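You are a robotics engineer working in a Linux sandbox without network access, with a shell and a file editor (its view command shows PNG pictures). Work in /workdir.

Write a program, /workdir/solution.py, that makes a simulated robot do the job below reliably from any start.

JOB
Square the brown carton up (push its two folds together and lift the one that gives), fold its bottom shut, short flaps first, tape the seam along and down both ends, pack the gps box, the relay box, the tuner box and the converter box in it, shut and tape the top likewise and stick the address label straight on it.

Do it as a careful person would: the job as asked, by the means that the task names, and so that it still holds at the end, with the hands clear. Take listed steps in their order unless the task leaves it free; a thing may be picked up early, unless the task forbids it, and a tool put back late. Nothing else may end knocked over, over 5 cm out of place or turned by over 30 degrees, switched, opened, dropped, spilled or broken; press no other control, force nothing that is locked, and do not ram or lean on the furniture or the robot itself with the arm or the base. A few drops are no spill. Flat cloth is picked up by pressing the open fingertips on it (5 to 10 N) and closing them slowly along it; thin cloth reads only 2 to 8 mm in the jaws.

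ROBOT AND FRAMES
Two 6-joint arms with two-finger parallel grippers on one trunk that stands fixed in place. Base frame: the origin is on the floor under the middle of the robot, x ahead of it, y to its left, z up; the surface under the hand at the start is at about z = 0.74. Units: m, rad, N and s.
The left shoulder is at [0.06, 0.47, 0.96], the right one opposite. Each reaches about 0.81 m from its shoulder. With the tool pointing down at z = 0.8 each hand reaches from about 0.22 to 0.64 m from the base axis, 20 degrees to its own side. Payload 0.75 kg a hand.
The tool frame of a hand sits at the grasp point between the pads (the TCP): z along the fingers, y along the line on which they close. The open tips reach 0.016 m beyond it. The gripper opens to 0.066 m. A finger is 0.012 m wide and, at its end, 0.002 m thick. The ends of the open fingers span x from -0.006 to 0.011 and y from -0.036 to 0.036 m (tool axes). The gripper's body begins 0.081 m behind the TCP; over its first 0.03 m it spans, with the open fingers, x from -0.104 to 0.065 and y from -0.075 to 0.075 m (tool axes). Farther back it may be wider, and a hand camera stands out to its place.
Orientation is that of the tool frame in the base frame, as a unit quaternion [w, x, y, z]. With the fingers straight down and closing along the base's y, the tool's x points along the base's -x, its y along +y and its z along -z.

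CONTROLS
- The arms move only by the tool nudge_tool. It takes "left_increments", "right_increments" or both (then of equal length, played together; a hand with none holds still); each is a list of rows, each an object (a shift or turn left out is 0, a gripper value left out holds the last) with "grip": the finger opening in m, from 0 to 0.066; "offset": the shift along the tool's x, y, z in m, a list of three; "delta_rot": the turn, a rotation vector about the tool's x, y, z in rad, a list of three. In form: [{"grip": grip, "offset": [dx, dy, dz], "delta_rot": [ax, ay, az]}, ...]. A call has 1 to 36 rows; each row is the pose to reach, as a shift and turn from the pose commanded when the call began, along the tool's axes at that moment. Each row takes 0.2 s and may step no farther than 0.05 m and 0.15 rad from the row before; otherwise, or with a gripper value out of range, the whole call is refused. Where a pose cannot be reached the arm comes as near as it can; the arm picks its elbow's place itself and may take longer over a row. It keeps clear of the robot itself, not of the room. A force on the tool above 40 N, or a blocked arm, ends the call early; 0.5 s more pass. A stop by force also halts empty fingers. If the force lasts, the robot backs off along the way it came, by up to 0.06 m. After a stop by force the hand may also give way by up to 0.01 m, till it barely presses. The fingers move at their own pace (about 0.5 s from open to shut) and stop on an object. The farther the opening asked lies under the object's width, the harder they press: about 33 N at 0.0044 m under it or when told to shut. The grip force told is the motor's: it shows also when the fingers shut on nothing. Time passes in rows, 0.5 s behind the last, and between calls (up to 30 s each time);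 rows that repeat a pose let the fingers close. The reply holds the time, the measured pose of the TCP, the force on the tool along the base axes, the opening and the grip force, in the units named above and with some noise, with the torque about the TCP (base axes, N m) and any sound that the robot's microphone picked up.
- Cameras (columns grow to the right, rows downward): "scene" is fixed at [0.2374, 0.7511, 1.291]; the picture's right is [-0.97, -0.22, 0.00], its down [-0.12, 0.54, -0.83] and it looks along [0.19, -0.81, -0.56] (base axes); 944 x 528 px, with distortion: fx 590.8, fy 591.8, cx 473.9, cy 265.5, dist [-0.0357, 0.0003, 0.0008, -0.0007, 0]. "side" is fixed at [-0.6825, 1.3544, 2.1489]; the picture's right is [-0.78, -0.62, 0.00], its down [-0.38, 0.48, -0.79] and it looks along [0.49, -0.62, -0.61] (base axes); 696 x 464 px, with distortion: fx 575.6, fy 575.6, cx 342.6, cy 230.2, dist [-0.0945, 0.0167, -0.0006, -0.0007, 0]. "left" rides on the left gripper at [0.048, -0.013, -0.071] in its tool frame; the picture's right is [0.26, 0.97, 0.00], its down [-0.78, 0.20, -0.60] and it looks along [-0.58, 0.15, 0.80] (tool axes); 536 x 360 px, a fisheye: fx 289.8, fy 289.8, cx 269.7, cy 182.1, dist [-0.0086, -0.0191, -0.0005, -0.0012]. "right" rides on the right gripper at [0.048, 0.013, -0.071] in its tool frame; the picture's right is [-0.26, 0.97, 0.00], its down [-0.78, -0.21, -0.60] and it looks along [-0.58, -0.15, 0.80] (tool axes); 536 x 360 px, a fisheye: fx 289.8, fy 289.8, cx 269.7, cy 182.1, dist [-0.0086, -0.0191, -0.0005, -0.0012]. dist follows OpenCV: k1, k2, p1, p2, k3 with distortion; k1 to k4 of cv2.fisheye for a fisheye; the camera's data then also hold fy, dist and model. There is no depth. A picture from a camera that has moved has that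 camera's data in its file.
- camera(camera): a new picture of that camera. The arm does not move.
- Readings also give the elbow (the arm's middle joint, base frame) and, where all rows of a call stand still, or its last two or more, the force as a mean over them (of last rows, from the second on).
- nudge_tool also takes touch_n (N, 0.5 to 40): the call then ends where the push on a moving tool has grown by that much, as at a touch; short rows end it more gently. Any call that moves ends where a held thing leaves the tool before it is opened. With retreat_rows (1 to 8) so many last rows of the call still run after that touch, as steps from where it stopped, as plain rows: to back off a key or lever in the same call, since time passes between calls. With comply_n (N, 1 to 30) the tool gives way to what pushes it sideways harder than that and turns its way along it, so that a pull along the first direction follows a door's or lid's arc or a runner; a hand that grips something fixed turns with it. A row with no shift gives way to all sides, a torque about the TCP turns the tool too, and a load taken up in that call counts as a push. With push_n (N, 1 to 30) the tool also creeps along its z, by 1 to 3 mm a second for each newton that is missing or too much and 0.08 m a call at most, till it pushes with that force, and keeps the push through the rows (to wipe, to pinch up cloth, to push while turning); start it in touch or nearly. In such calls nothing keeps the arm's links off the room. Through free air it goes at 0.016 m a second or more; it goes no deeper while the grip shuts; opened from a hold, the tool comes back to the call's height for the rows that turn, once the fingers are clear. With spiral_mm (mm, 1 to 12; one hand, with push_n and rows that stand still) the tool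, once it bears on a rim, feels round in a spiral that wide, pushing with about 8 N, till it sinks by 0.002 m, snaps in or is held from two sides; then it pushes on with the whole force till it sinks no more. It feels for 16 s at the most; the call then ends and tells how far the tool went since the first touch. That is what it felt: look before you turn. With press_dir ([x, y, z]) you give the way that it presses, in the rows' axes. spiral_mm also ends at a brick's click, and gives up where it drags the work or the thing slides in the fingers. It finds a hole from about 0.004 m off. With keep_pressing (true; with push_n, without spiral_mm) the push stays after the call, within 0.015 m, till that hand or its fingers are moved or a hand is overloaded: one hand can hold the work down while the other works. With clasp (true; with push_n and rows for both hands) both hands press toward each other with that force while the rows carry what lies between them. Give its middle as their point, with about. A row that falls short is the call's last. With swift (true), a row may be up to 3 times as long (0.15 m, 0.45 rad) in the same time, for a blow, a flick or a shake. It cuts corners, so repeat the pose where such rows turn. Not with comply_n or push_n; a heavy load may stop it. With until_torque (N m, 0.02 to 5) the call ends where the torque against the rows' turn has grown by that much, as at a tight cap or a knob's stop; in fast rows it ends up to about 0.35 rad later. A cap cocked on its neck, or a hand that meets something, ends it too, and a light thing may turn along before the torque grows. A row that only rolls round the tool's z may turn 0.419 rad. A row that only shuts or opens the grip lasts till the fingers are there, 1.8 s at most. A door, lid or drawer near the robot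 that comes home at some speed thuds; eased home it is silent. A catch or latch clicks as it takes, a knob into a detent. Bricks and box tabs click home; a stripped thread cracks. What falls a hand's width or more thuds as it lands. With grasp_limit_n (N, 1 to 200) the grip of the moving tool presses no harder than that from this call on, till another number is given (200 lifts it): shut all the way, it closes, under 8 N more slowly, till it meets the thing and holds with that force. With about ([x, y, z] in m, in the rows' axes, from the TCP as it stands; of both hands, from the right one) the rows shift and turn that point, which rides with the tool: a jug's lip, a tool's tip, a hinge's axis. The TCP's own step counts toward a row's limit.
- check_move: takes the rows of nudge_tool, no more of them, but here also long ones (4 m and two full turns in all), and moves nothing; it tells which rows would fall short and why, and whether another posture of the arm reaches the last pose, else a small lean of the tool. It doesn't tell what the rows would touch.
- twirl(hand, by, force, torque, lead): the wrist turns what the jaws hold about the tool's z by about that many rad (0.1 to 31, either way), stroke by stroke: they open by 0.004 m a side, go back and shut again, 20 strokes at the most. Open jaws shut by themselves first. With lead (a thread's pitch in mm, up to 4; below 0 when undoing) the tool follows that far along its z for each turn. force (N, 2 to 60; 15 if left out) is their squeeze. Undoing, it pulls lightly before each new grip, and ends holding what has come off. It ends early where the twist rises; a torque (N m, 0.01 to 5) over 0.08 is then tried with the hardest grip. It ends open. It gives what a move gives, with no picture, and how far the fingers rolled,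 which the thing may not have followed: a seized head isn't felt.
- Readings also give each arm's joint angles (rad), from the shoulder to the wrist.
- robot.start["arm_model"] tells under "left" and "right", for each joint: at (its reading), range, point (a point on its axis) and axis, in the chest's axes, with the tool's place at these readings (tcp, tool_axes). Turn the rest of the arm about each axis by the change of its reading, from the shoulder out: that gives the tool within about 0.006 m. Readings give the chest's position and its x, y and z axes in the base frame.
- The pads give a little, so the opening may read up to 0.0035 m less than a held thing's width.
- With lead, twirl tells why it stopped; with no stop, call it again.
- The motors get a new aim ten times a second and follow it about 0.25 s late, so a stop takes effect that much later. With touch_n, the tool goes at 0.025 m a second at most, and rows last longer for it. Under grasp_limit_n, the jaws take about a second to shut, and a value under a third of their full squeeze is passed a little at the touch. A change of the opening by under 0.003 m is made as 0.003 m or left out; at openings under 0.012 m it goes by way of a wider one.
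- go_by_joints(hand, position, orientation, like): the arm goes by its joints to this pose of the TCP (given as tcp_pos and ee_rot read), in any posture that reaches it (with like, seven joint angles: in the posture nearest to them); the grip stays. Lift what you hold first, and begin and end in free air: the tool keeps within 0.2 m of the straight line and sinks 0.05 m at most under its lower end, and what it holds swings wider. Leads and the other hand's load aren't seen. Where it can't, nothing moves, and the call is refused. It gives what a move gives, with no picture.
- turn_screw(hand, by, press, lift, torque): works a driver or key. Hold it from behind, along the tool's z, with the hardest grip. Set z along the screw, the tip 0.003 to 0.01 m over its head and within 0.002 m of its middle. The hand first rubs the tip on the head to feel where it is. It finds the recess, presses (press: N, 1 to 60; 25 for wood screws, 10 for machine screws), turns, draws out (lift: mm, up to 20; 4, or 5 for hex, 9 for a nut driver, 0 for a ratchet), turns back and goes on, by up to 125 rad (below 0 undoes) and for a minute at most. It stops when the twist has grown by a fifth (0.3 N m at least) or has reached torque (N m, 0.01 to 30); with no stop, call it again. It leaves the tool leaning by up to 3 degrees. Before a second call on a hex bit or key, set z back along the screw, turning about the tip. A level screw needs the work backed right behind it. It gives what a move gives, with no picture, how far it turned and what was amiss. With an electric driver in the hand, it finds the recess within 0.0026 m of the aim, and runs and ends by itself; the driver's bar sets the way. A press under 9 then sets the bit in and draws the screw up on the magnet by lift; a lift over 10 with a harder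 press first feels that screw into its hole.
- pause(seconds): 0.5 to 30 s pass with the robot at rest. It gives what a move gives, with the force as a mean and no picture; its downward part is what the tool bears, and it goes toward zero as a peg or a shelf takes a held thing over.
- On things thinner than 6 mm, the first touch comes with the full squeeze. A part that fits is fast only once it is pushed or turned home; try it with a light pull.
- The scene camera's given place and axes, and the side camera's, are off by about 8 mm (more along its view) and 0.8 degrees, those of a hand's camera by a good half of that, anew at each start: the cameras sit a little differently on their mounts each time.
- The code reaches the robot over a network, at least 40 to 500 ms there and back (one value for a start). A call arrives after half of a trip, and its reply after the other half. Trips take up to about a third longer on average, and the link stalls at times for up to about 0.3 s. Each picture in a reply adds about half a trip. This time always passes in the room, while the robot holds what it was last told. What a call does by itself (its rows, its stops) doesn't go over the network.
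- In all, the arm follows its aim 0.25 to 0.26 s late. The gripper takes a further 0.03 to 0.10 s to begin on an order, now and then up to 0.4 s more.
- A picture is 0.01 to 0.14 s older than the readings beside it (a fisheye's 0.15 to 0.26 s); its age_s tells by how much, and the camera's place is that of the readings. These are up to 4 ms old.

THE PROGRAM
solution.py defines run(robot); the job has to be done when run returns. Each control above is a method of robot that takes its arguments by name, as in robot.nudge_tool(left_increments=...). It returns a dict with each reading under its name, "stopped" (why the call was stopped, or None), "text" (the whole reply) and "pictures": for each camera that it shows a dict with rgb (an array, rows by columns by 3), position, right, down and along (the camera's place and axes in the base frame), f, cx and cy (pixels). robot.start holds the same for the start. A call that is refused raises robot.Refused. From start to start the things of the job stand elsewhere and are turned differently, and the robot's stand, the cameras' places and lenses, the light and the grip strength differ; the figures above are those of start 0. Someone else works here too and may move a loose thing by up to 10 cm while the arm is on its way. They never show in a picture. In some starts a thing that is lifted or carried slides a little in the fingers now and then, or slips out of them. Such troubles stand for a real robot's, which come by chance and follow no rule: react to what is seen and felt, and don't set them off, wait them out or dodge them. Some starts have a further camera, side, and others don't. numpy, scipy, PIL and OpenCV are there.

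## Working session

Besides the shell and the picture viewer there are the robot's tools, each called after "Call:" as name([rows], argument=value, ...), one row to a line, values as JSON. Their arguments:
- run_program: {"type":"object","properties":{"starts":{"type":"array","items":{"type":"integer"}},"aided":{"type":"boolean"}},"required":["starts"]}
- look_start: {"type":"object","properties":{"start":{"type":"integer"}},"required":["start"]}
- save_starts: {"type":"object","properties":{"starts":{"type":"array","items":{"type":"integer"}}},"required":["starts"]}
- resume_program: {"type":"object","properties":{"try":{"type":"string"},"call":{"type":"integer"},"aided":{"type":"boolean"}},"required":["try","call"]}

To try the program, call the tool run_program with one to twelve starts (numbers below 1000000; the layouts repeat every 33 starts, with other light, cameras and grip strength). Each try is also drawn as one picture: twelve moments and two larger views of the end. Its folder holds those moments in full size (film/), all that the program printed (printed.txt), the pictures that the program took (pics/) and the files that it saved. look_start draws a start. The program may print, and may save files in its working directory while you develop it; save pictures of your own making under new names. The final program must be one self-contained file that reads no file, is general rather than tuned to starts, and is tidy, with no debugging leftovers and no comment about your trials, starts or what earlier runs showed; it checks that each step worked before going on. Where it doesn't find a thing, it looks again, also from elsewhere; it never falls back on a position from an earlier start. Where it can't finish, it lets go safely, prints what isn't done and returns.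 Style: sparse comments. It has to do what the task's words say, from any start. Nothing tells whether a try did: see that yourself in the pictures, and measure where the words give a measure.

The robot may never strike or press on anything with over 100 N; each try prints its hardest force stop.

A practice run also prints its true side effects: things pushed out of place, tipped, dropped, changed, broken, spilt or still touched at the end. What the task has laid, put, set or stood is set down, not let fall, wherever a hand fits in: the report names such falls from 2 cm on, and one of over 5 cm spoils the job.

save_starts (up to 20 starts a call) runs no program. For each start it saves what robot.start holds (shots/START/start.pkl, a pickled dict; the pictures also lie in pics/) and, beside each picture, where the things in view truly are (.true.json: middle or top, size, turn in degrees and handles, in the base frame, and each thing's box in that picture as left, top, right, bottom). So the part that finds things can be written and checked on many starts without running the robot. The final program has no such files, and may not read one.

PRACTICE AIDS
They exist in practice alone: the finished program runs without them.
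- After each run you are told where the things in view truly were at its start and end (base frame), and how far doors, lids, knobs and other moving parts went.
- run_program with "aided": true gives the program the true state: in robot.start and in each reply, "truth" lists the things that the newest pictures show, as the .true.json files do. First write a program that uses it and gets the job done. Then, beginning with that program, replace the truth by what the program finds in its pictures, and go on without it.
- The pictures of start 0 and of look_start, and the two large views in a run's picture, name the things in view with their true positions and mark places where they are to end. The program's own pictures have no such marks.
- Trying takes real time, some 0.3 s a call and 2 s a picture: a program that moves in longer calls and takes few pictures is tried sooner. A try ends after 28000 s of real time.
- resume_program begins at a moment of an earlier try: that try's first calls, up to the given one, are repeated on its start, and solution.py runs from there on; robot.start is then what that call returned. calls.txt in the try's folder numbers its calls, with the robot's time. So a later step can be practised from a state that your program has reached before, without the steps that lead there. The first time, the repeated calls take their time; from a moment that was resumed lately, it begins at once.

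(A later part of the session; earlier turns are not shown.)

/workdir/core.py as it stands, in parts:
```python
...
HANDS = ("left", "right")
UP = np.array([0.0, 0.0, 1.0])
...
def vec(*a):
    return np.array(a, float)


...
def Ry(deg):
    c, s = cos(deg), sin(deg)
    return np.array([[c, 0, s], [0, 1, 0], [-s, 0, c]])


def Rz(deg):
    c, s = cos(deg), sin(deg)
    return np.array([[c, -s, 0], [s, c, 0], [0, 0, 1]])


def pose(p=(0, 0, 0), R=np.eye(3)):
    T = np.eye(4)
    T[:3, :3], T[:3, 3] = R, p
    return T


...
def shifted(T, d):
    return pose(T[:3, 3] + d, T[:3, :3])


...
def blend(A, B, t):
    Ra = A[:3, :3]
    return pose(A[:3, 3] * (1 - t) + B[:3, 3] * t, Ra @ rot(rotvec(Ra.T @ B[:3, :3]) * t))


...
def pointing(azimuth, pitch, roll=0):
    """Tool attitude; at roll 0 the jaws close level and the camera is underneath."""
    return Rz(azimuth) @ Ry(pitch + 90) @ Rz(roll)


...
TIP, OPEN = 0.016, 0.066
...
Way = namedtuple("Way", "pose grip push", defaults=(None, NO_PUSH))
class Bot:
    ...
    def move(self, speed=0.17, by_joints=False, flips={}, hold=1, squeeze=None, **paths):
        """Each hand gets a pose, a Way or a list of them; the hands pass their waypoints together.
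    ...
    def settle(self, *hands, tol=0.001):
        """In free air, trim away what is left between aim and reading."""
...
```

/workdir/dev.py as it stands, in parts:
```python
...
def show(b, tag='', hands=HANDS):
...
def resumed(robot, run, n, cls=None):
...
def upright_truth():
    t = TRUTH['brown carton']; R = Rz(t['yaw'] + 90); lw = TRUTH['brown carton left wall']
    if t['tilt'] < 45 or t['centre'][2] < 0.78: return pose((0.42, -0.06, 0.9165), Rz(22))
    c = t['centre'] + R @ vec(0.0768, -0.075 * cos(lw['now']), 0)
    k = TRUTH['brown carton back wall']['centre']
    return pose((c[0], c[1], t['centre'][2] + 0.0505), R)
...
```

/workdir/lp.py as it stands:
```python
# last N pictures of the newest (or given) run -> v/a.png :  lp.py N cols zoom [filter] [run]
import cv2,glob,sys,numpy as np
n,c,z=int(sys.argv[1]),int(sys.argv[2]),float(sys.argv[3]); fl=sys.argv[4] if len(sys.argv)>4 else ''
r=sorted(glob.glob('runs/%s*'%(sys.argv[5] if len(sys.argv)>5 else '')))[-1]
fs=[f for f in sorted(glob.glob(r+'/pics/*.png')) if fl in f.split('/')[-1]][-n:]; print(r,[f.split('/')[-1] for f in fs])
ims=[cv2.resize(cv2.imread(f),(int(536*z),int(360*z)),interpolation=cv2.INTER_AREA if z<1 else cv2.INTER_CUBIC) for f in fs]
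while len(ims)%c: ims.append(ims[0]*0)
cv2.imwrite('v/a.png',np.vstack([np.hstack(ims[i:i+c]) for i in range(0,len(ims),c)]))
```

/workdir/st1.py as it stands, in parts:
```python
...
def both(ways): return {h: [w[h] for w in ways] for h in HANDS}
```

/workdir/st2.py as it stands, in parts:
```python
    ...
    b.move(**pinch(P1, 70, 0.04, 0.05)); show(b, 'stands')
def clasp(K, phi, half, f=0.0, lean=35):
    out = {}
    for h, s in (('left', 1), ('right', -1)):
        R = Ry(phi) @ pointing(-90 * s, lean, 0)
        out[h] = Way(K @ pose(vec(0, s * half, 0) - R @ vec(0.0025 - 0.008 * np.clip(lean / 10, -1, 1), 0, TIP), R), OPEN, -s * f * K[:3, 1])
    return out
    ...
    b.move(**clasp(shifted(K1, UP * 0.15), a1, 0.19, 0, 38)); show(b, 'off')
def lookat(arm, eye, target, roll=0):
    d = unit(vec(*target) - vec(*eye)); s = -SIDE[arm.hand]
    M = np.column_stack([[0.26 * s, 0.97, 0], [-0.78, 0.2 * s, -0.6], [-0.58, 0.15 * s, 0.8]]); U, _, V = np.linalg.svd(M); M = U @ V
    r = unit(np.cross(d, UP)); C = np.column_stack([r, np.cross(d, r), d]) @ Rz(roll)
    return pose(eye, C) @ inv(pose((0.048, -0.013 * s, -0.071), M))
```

Call:
resume_program(try="085_start34", call=110, aided=true)

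```text
start 34: the program ran to its end; ended at 256 s after 20 calls; force stops 0; side effects: none; picture: runs/086_start34/film.png
truly, at the start (base frame, m): brown carton middle [0.462, 0.041, 0.742], turned -86.0 degrees; gps box middle [0.508, 0.296, 0.76], turned 106.0 degrees; brown carton inside top [0.418, 0.038, 0.818], turned -86.0 degrees; relay box middle [0.475, 0.381, 0.757], turned 106.0 degrees; tuner box middle [0.39, 0.26, 0.756], turned 106.0 degrees; converter box middle [0.358, 0.347, 0.762], turned 106.0 degrees; address label middle [0.334, -0.519, 0.815], turned -104.0 degrees; brown carton back bottom flap middle [0.385, -0.115, 0.751], turned to 0.0 degrees (shut 90.0, open 0.0); brown carton front bottom flap middle [0.373, 0.034, 0.742], turned to 0.0 degrees (shut 90.0, open 0.0); brown carton left bottom flap middle [0.375, 0.07, 0.748], turned to 0.0 degrees (shut 90.0, open 0.0); brown carton right bottom flap middle [0.392, -0.15, 0.744], turned to -0.0 degrees (shut 90.0, open 0.0); black order tray middle [0.43, 0.321, 0.747], turned 106.0 degrees; brown carton back wall middle [0.474, -0.108, 0.751], turned to 178.0 degrees (shut 90.0, open 0.0); brown carton left wall middle [0.459, 0.076, 0.748], turned to 2.0 degrees (shut 90.0, open 0.0); brown carton left top flap middle [0.544, 0.083, 0.748], turned to 0.0 degrees (shut 90.0, open 0.0); brown carton back top flap middle [0.562, -0.101, 0.751], turned to 0.0 degrees (shut 90.0, open 0.0)
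truly, at the end (base frame, m): brown carton middle [0.394, -0.066, 0.866], turned -53.0 degrees; gps box middle [0.508, 0.296, 0.76], turned 106.0 degrees; brown carton inside top [0.456, -0.02, 0.911], turned -53.0 degrees; relay box middle [0.475, 0.381, 0.757], turned 106.0 degrees; tuner box middle [0.39, 0.26, 0.756], turned 106.0 degrees; converter box middle [0.358, 0.347, 0.762], turned 106.0 degrees; address label middle [0.334, -0.519, 0.815], turned -104.0 degrees; brown carton left wall middle [0.39, 0.067, 0.866], turned to 87.4 degrees (shut 90.0, open 0.0); brown carton left bottom flap middle [0.412, 0.036, 0.913], turned to 90.8 degrees (shut 90.0, open 0.0); brown carton right wall middle [0.525, -0.111, 0.866], turned to 87.4 degrees (shut 90.0, open 0.0); brown carton right bottom flap middle [0.503, -0.08, 0.913], turned to 90.3 degrees (shut 90.0, open 0.0); brown carton front bottom flap middle [0.425, -0.043, 0.917], turned to 90.2 degrees (shut 90.0, open 0.0); brown carton left top flap middle [0.39, 0.067, 0.782], turned to 0.0 degrees (shut 90.0, open 0.0); red tape gun middle [0.428, -0.305, 0.769], turned -4.0 degrees; brown carton right top flap middle [0.525, -0.112, 0.782], turned to 0.0 degrees (shut 90.0, open 0.0); brown carton back bottom flap middle [0.49, -0.002, 0.917], turned to 90.2 degrees (shut 90.0, open 0.0)
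truly, parts that move: brown carton back bottom flap turns from 90 (shut) to 0 (open) degrees: 0 at the start, 0 to 90.3 on the way, 90.2 at the end; brown carton front bottom flap turns from 90 (shut) to 0 (open) degrees: 0 at the start, 0 to 90.3 on the way, 90.2 at the end; brown carton left bottom flap turns from 90 (shut) to 0 (open) degrees: 0 at the start, 0 to 90.8 on the way, 90.8 at the end; brown carton right bottom flap turns from 90 (shut) to 0 (open) degrees: -0 at the start, -0 to 90.3 on the way, 90.3 at the end; brown carton back wall turns from 90 (shut) to 0 (open) degrees: 178 at the start, 92.6 to 178 on the way, 92.6 at the end; brown carton left wall turns from 90 (shut) to 0 (open) degrees: 2 at the start, 2 to 87.4 on the way, 87.4 at the end; brown carton left top flap turns from 90 (shut) to 0 (open) degrees: 0 at the start, 0 to 0 on the way, 0 at the end; brown carton back top flap turns from 90 (shut) to 0 (open) degrees: 0 at the start, 0 to 4.4 on the way, 2 at the end
above [111 t209] r0,-1,0 F-3,-1,-2 | kbf=90 fbf=90 ftf=2 lbf=91 lw=87 353,-88,866 y-54 t90
touch [112 t210] r-1,0,-1 F-3,0,-3 |
lying [113 t215] r1,0,1 F1,0,0 |
free [116 t223] l0,1,-2 F1,-1,0 r0,-2,0 F5,1,-1 | ktf=2
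[ 0.5698 -0.3607  0.769 ] [ 0.5655 -0.3639  0.769 ]
seen [119 t227] l0,2,-3 F0,-1,2 r0,0,0 F-5,-2,1 | rbf=90
by [120 t233] l0,4,-3 F3,-3,-1 r0,-1,0 F-7,-2,0 |
beside [123 t237] l-1,2,-2 F-1,1,2 r1,0,2 F1,0,1 |
clasped [124 t239] l0,0,1 F-7,10,1 r0,0,0 F8,-6,-2 | ftf=1 356,-88,866 y-52 t90
lifted [125 t240] l0,1,1 F-4,5,-4 r0,2,2 F5,-6,-3 | 357,-88,866 y-51 t90
turned [127 t250] l-2,1,-3 F-4,8,1 r-1,-1,1 F9,-3,-2 | ftf=-0 395,-66,866 y-53 t90
set [128 t252] l-2,-1,-2 F-6,8,2 r2,-2,1 F0,-6,3 | 394,-65,866 y-53 t90
let go [129 t254] l1,1,0 F1,-4,-3 r-3,3,0 F-5,-1,1 | 394,-66,866 y-53 t90
off [130 t256] l2,1,1 F0,-1,-1 r-2,3,-1 F0,1,-2 |
```

```bash
cd /workdir; python3 lp.py 2 2 1.3; cat runs/086*/printed.txt | head -12
```

```text
runs/086_start34 ['150_left.png', '151_right.png']
above [111 t209] r0,-1,0 F-3,-1,-2 | kbf=90 fbf=90 ftf=2 lbf=91 lw=87 353,-88,866 y-54 t90
touch [112 t210] r-1,0,-1 F-3,0,-3 |
lying [113 t215] r1,0,1 F1,0,0 |
free [116 t223] l0,1,-2 F1,-1,0 r0,-2,0 F5,1,-1 | ktf=2
[ 0.5698 -0.3607  0.769 ] [ 0.5655 -0.3639  0.769 ]
seen [119 t227] l0,2,-3 F0,-1,2 r0,0,0 F-5,-2,1 | rbf=90
by [120 t233] l0,4,-3 F3,-3,-1 r0,-1,0 F-7,-2,0 |
beside [123 t237] l-1,2,-2 F-1,1,2 r1,0,2 F1,0,1 |
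clasped [124 t239] l0,0,1 F-7,10,1 r0,0,0 F8,-6,-2 | ftf=1 356,-88,866 y-52 t90
lifted [125 t240] l0,1,1 F-4,5,-4 r0,2,2 F5,-6,-3 | 357,-88,866 y-51 t90
turned [127 t250] l-2,1,-3 F-4,8,1 r-1,-1,1 F9,-3,-2 | ftf=-0 395,-66,866 y-53 t90
set [128 t252] l-2,-1,-2 F-6,8,2 r2,-2,1 F0,-6,3 | 394,-65,866 y-53 t90
```

View /workdir/v/a.png

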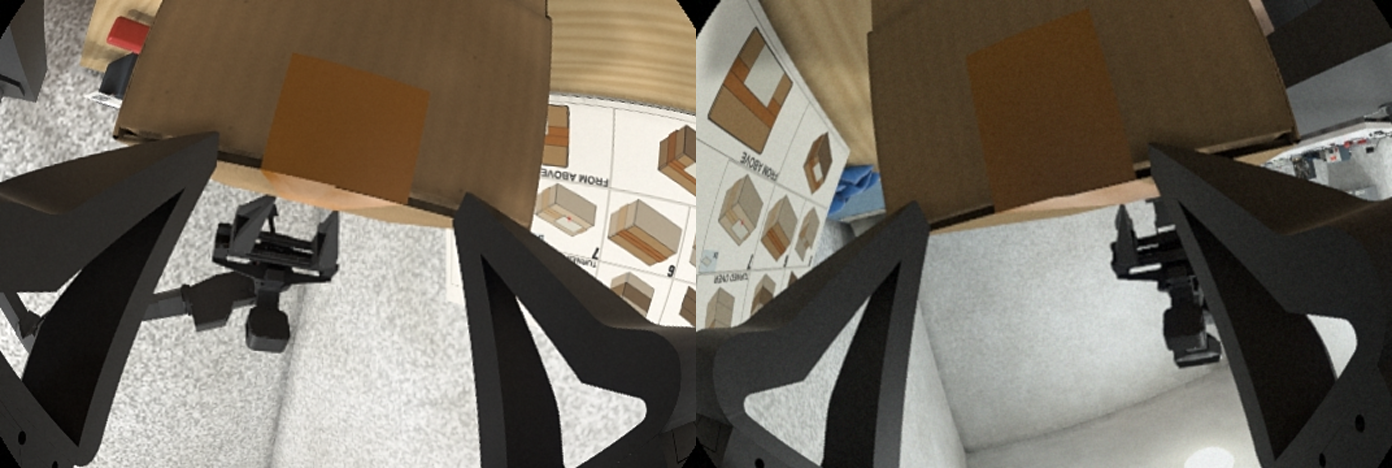

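```bash
cd /workdir
python3 - <<'EOF'
s=open('st2.py').read()
a=s.index("def clasp("); e=s.index("def lookat(")
s=s[:a]+'''def clasp(K, phi, half, f=0.0):
    out = {}
    for h, s in (('left', 1), ('right', -1)):
        R = Ry(phi) @ pointing(-90 * s, 38)
        out[h] = Way(K @ pose(vec(0, s * half, 0) - R @ vec(-0.0055, 0, TIP), R), 0.05, -s * f * K[:3, 1])
    return out
def quarter(b, K0, K1, lift, first, sg=SG):
    a0, a1 = -60 * sg, 30 * sg
    if first: b.move(by_joints=True, flips={'left': -1, 'right': 1}, **clasp(shifted(K0, UP * 0.1), a0, 0.18))
    b.move(**both([clasp(K0, a0, 0.135)])); b.settle(*HANDS); show(b, 'beside')
    b.move(speed=0.05, **both([clasp(K0, a0, 0.112), clasp(K0, a0, 0.112, 8)]))
    def at(t): return clasp(shifted(blend(K0, K1, t), UP * lift), a0 + (a1 - a0) * t, 0.112, 8)
    b.move(speed=0.1, **both([at(t) for t in np.linspace(0, 1, 7)])); show(b, 'turned')
    b.move(speed=0.06, **clasp(K1, a1, 0.112, 8))
    b.move(speed=0.05, **both([clasp(K1, a1, 0.112), clasp(K1, a1, 0.135)])); show(b, 'let go')
def turn_over(b, B, W, sg=SG):
    def centre(T, z): return pose((*T[:2, 3], 0.74 + z), T[:3, :3])
    C0, C1, C2 = centre(B, 0.126), centre(W, 0.0768), centre(W, 0.0523)
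    for k, (A, E, p) in enumerate(((C0, C1, vec(-0.02 * sg, 0, 0.005)), (C1, C2, vec(-0.02 * sg, 0, 0.035)))):
        quarter(b, A @ pose(p), E @ pose(Ry(90 * sg) @ p), 0.05, k == 0)
    b.move(**clasp(shifted(C2, UP * 0.18), 0, 0.19)); show(b, 'off')
'''+s[e:]
open('st2.py','w').write('SG = 1\n'+s)
EOF
cat > e7.py <<'EOF'
@safe
def run(robot):
    b = resumed(robot, '086', 116)
    turn_over(b, upright_truth(), pose((0.40, -0.065, 0.74), Rz(35)))
EOF
for a in 1 -1; do sed -i "s/^SG = .*/SG = $a/" st2.py; ./mk st1.py st2.py st3.py e7.py; echo $a; python3 dry.py 086 116 | cut -c1-150 | grep -v '\[[0-9]* t'; done
```

```text
1
['410,run', '617,run', '530,turn_over', '519,quarter', '282,move', '297,leg', '175,need'] <run_path>.Failed: the right hand cannot reach [ 0.512 -0.21
-1
['410,run', '617,run', '530,turn_over', '519,quarter', '282,move', '297,leg', '175,need'] <run_path>.Failed: the right hand cannot reach [ 0.552 -0.19
```

```bash
cd /workdir && ls && wc -l core.py dev.py st1.py st2.py st3.py e7.py
```

```text
an1.py
an2.py
an3.py
ba0.py
ba1.py
ba2.py
ba3.py
cam.py
core.py
dev.py
dry.py
e1.py
e2.py
e3.py
e4.py
e5.py
e6.py
e7.py
e8.py
fv.py
kin.py
lay.py
lib0.py
lib1.py
lp.py
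mk
mont.py
pics
pl.py
pv.py
runs
shots
solution.py
st1.py
st2.py
st3.py
start0
v
  330 core.py
  109 dev.py
   47 st1.py
   50 st2.py
   77 st3.py
    4 e7.py
  617 total
```

```bash
cd /workdir && cat core.py
```

```text
from collections import namedtuple

import cv2
import numpy as np
from numpy.linalg import norm
from scipy.optimize import least_squares
from scipy.spatial.transform import Rotation

HANDS = ("left", "right")
UP = np.array([0.0, 0.0, 1.0])


class Failed(Exception):
    pass


# ---------------------------------------------------------------- geometry

def vec(*a):
    return np.array(a, float)


def unit(v):
    return v / norm(v, axis=-1, keepdims=True)


def wrap(deg, period=360):
    return (deg + period / 2) % period - period / 2


def cos(deg):
    return np.cos(np.radians(deg))


def sin(deg):
    return np.sin(np.radians(deg))


def rot(v):
    return cv2.Rodrigues(np.asarray(v, float))[0]


def rotvec(R):
    return Rotation.from_matrix(R).as_rotvec()


def Rx(deg):
    c, s = cos(deg), sin(deg)
    return np.array([[1, 0, 0], [0, c, -s], [0, s, c]])


def Ry(deg):
    c, s = cos(deg), sin(deg)
    return np.array([[c, 0, s], [0, 1, 0], [-s, 0, c]])


def Rz(deg):
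    c, s = cos(deg), sin(deg)
    return np.array([[c, -s, 0], [s, c, 0], [0, 0, 1]])


def pose(p=(0, 0, 0), R=np.eye(3)):
    T = np.eye(4)
    T[:3, :3], T[:3, 3] = R, p
    return T


def inv(T):
    return pose(-T[:3, :3].T @ T[:3, 3], T[:3, :3].T)


def apply(T, points):
    return np.asarray(points, float) @ T[:3, :3].T + T[:3, 3]


def shifted(T, d):
    return pose(T[:3, 3] + d, T[:3, :3])


def heading(v):
    return np.degrees(np.arctan2(v[1], v[0]))


def blend(A, B, t):
    Ra = A[:3, :3]
    return pose(A[:3, 3] * (1 - t) + B[:3, 3] * t, Ra @ rot(rotvec(Ra.T @ B[:3, :3]) * t))


def gap(A, B):
    return norm(A[:3, 3] - B[:3, 3]), norm(rotvec(A[:3, :3].T @ B[:3, :3]))


def pointing(azimuth, pitch, roll=0):
    """Tool attitude; at roll 0 the jaws close level and the camera is underneath."""
    return Rz(azimuth) @ Ry(pitch + 90) @ Rz(roll)


def tips_at(p, R, side=0.0):
    """Tool pose that puts the finger ends, or a point `side` along the jaws from them, at p."""
    return pose(p - R @ vec(0, side, TIP), R)


# -------------------------------------------------------------- kinematics

SIDE = {"left": -1, "right": 1}
SHOULDER = {"left": vec(0.06, 0.47, 0.96), "right": vec(0.06, -0.47, 0.96)}
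UPPER, FORE, HAND = np.hypot(0.3, 0.05955), 0.3, 0.1997
CRANK = np.arctan2(0.05955, 0.3)
LOW = vec(-3.05, -1.81, 0.04, -3.05, -1.83, -3.05)
HIGH = vec(3.05, 1.22, 3.10, 3.05, 2.19, 3.05)
TIP, OPEN = 0.016, 0.066
# How the soft joints come to rest beside their aim: a fixed part, and a part for each N m of the arm's weight.
SAG = np.array([[0, 3.2, 3.3, 0, -1, 0], [0, 1.38, 0.91, 10, 8, 0]]) / 1000
DRAG = np.array([[2, 2.7, 3.7, 1.8, 2.4, 2], [0, 0.93, 0.71, 1.4, 2.2, 6]]) / 1000
STIFF = vec(70, 240, 225, 80, 190, 10)
NO_PUSH = np.zeros(3)


def forward(hand, q):
    s, d = SIDE[hand], np.degrees(q)
    waist = Rz(s * d[0])
    elbow = SHOULDER[hand] + UPPER * waist @ vec(np.sin(q[1] + CRANK), 0, np.cos(q[1] + CRANK))
    fore = waist @ Ry(d[1] + d[2] - 90)
    R = fore @ Rx(s * d[3]) @ Ry(d[4]) @ Rx(s * d[5]) @ Ry(90)
    return pose(elbow + FORE * fore[:, 0] + HAND * R[:, 2], R)


def inverse(hand, T, flip=1):
    s, R = SIDE[hand], T[:3, :3]
    w = T[:3, 3] - HAND * R[:, 2] - SHOULDER[hand]
    d = norm(w)
    if not 0.08 < d < UPPER + FORE - 0.002:
        return None
    yaw = np.arctan2(w[1], w[0])
    q1 = np.arccos(w[2] / d) - np.arccos((UPPER ** 2 + d * d - FORE ** 2) / (2 * UPPER * d)) - CRANK
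    q2 = np.pi + CRANK - np.arccos((UPPER ** 2 + FORE ** 2 - d * d) / (2 * UPPER * FORE))
    M = (Rz(np.degrees(yaw)) @ Ry(np.degrees(q1 + q2) - 90)).T @ R @ Ry(-90)
    return vec(s * yaw, q1, q2, s * np.arctan2(flip * M[1, 0], -flip * M[2, 0]),
               flip * np.arccos(np.clip(M[0, 0], -1, 1)), s * np.arctan2(flip * M[0, 1], flip * M[0, 2]))


def jacobian(hand, q, point):
    """How a point that rides with the tool moves with each joint."""
    def tips(q):
        return apply(forward(hand, q), point)
    return np.column_stack([(tips(q + d) - tips(q - d)) / 2e-4 for d in 1e-4 * np.eye(6)])


def own_weight(hand, q):
    upper, fore = 6.3 * np.sin(q[1] + CRANK), 2.9 * np.sin(q[1] + q[2])
    return vec(0, upper + fore, fore, 0, 0, 0) - 9.3 * jacobian(hand, q, (0, 0, -0.11))[2]


class Arm:
    """One arm. Poses are true ones: the readings corrected by `offsets` and `shift`."""

    def __init__(self, hand):
        self.hand = hand
        self.offsets, self.shift = np.zeros(6), np.zeros(3)
        self.trim, self.slip, self.push = np.zeros(6), np.zeros(6), NO_PUSH
        self.working, self.burden, self.grip = vec(0, 0, TIP), None, OPEN
        self.mount = self.read = self.aim = self.sent = self.width = self.force = None

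    def true_pose(self, q):
        return shifted(forward(self.hand, q + self.offsets), self.shift)

    def postures(self, T, flip=0):
        found = [inverse(self.hand, shifted(T, -self.shift), f) for f in ((flip,) if flip else (1, -1))]
        found = [q - self.offsets for q in found if q is not None]
        return [q for q in found if np.all(q > LOW + 0.02) and np.all(q < HIGH - 0.02)]

    def need(self, T, near=(0, 0, 0, 0, 0, 0), flip=0):
        found = self.postures(T, flip)
        if not found:
            raise Failed("the %s hand cannot reach %s" % (self.hand, T[:3, 3].round(3)))
        return min(found, key=lambda q: norm(q - near))

    def follow(self, T, last):
        """The next joints on a path. Where the wrist is nearly straight, the attitude yields a little."""
        q = self.need(T, last)
        if np.abs(q - last).max() < 0.2:
            return q

        def miss(x):
            D = inv(T) @ self.true_pose(x)
            return np.r_[D[:3, 3] + (D[:3, :3] - np.eye(3)) @ self.working, 0.03 * rotvec(D[:3, :3]), 0.002 * (x - last)]
        fit = least_squares(miss, np.clip(last, LOW + 0.02, HIGH - 0.02), bounds=(LOW, HIGH), max_nfev=8)
        if norm(fit.fun[:6]) > 0.005:
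            raise Failed("the %s wrist would pass its limit" % self.hand)
        return fit.x

    @property
    def at(self):
        return self.true_pose(self.read)

    @property
    def goal(self):
        return self.true_pose(self.aim)

    @property
    def lag(self):
        return self.goal[:3, 3] - self.at[:3, 3]

    def command(self, q, push=NO_PUSH):
        """The pose to send so that the arm stands at q and bears on the work with `push`."""
        self.slip = np.clip(self.slip + (q - self.aim) / 0.004, -1, 1)
        self.aim, self.push = q, push
        torque = jacobian(self.hand, q, self.working).T @ push if push.any() else 0
        if self.burden:
            weight, centre = self.burden
            torque = torque + jacobian(self.hand, q, centre)[2] * weight
        weight = own_weight(self.hand, q)
        drag = (DRAG[0] + DRAG[1] * np.abs(weight - torque)) * self.slip
        return forward(self.hand, q - SAG[0] - SAG[1] * weight + drag + self.trim + torque / STIFF)


Way = namedtuple("Way", "pose grip push", defaults=(None, NO_PUSH))


class Bot:
    def __init__(self, robot):
        self.robot = robot
        self.arm = {h: Arm(h) for h in HANDS}
        self.left, self.right = self.arm["left"], self.arm["right"]
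        self.take(robot.start)
        for h in HANDS:
            self.sync(h)

    def take(self, reply):
        self.reply = reply
        for h, arm in self.arm.items():
            arm.read = np.delete(reply[h + "_joint angles"], 2)
            arm.width = reply[h + "_gripper_width"]
            arm.force = np.array(reply[h + "_ft_force"])

    def sync(self, hand):
        """Rows count from the commanded pose, so give the arm a known one where it stands."""
        self.jump(hand, self.arm[hand].read)

    def jump(self, hand, q):
        arm = self.arm[hand]
        arm.aim, arm.slip, arm.trim = arm.read, np.zeros(6), np.zeros(6)
        arm.sent = arm.command(q)
        x, y, z, w = Rotation.from_matrix(arm.sent[:3, :3]).as_quat().tolist()
        self.take(self.robot.go_by_joints(hand=hand, position=arm.sent[:3, 3].tolist(), orientation=[w, x, y, z],
                                          like=np.insert(q, 2, 0).tolist()))

    def play(self, rows, **options):
        """rows: for each hand, equally many (joints, grip, push)."""
        for first in range(0, len(next(iter(rows.values()))), 36):
            call = {}
            for h, part in rows.items():
                arm, base = self.arm[h], inv(self.arm[h].sent)
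                call[h + "_increments"] = out = []
                for q, grip, push in part[first:first + 36]:
                    arm.sent = arm.command(q, push)
                    step = base @ arm.sent
                    out.append({"offset": step[:3, 3].tolist(), "delta_rot": rotvec(step[:3, :3]).tolist()})
                    if grip is not None and grip != arm.grip:
                        out[-1]["grip"] = arm.grip = float(np.clip(grip, 0, OPEN))
            self.take(self.robot.nudge_tool(**call, **options))
            why = self.reply["stopped"] or next((k for k in self.reply if "out of reach" in k), None)
            if why:
                for h in rows:
                    self.sync(h)
                raise Failed(why)
        for h in rows:
            arm = self.arm[h]
            if abs(arm.aim[3] - arm.read[3]) > 1:
                arm.aim = arm.need(arm.goal, arm.read)

    def move(self, speed=0.17, by_joints=False, flips={}, hold=1, squeeze=None, **paths):
        """Each hand gets a pose, a Way or a list of them; the hands pass their waypoints together.
        By joints, flips may tell for a hand which way its wrist is to bend."""
        paths = {h: [w if isinstance(w, Way) else Way(w) for w in (p if isinstance(p, list) else [p])]
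                 for h, p in paths.items()}
        rows = {h: [(self.arm[h].aim, self.arm[h].grip, self.arm[h].push)] for h in paths}
        for k in range(max(map(len, paths.values()))):
            ends = {h: p[min(k, len(p) - 1)] for h, p in paths.items()}
            far, turn = np.max([gap(self.arm[h].true_pose(rows[h][-1][0]), w.pose) for h, w in ends.items()], axis=0)
            steps = 12 if by_joints else 1 + int(max(far / 0.02, turn / 0.06))
            legs = {h: self.leg(self.arm[h], rows[h][-1][0], w.pose, steps, by_joints, flips.get(h, 0))
                    for h, w in ends.items()}
            clock = np.cumsum([0, *np.max([self.pace(self.arm[h], legs[h], speed) for h in paths], axis=0)])
            n = max(1, int(clock[-1] + 0.95)) + max(int(norm(w.push - rows[h][-1][2]) / 3) for h, w in ends.items())
            for h, w in ends.items():
                _, grip, push = rows[h][-1]
                wider = 0 if w.grip is None else w.grip - grip
                for t in np.arange(1, n + 1) / n:
                    q = vec(*(np.interp(t * clock[-1], clock, joint) for joint in legs[h].T))
                    rows[h].append((q, grip + wider * t, push + (w.push - push) * t))
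        self.play({h: r[1:] + r[-1:] * hold for h, r in rows.items()}, **({"grasp_limit_n": squeeze} if squeeze else {}))

    @staticmethod
    def leg(arm, q, T, steps, by_joints, flip):
        if by_joints:
            return np.linspace(q, arm.need(T, q / 3, flip), steps + 1)
        qs, start = [q], arm.true_pose(q)
        for k in range(steps):
            qs.append(arm.follow(blend(start, T, (k + 1) / steps), qs[-1]))
        return np.array(qs)

    @staticmethod
    def pace(arm, qs, speed):
        """Rows for each step of a leg. Far out the arm droops, and must go slowly so as not to count as blocked."""
        Ts = np.array([forward(arm.hand, q) for q in qs])
        far, turn = np.transpose([gap(a, b) for a, b in zip(Ts, Ts[1:])])
        rise = np.diff(Ts[:, 2, 3]) / (far + 1e-9)
        droop = vec(*(own_weight(arm.hand, q)[1] for q in qs[1:])) ** 2 * (0.00023 if arm.burden else 0.00016)
        speed = np.clip((0.056 - droop * (0.6 + 0.4 * rise)) / 0.25, 0.02, speed)
        return np.max([far / (0.2 * speed), turn / 0.11, np.abs(np.diff(qs, axis=0)).max(1) / 0.2], axis=0) + 1e-6

    def settle(self, *hands, tol=0.001):
        """In free air, trim away what is left between aim and reading."""
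        for _ in range(2):
            arms = [self.arm[h] for h in hands if norm(self.arm[h].lag) > tol]
            for arm in arms:
                arm.trim = np.clip(arm.trim + 0.8 * (arm.aim - arm.read), -0.03, 0.03)
            if arms:
                self.play({arm.hand: [(arm.aim, None, NO_PUSH)] * 2 for arm in arms})

    def bear(self, hand, push, reach=0.02):
        """Press on what the hand touches, following it by up to `reach` where it gives way."""
        arm, way, gone = self.arm[hand], unit(push), 0.0
        for _ in range(4):
            step = min(-arm.lag @ way, reach - gone)
            if abs(step) < 0.001 and np.allclose(arm.push, push):
                break
            gone += step
            self.move(speed=0.05, **{hand: Way(shifted(arm.goal, way * step), push=push)})
```

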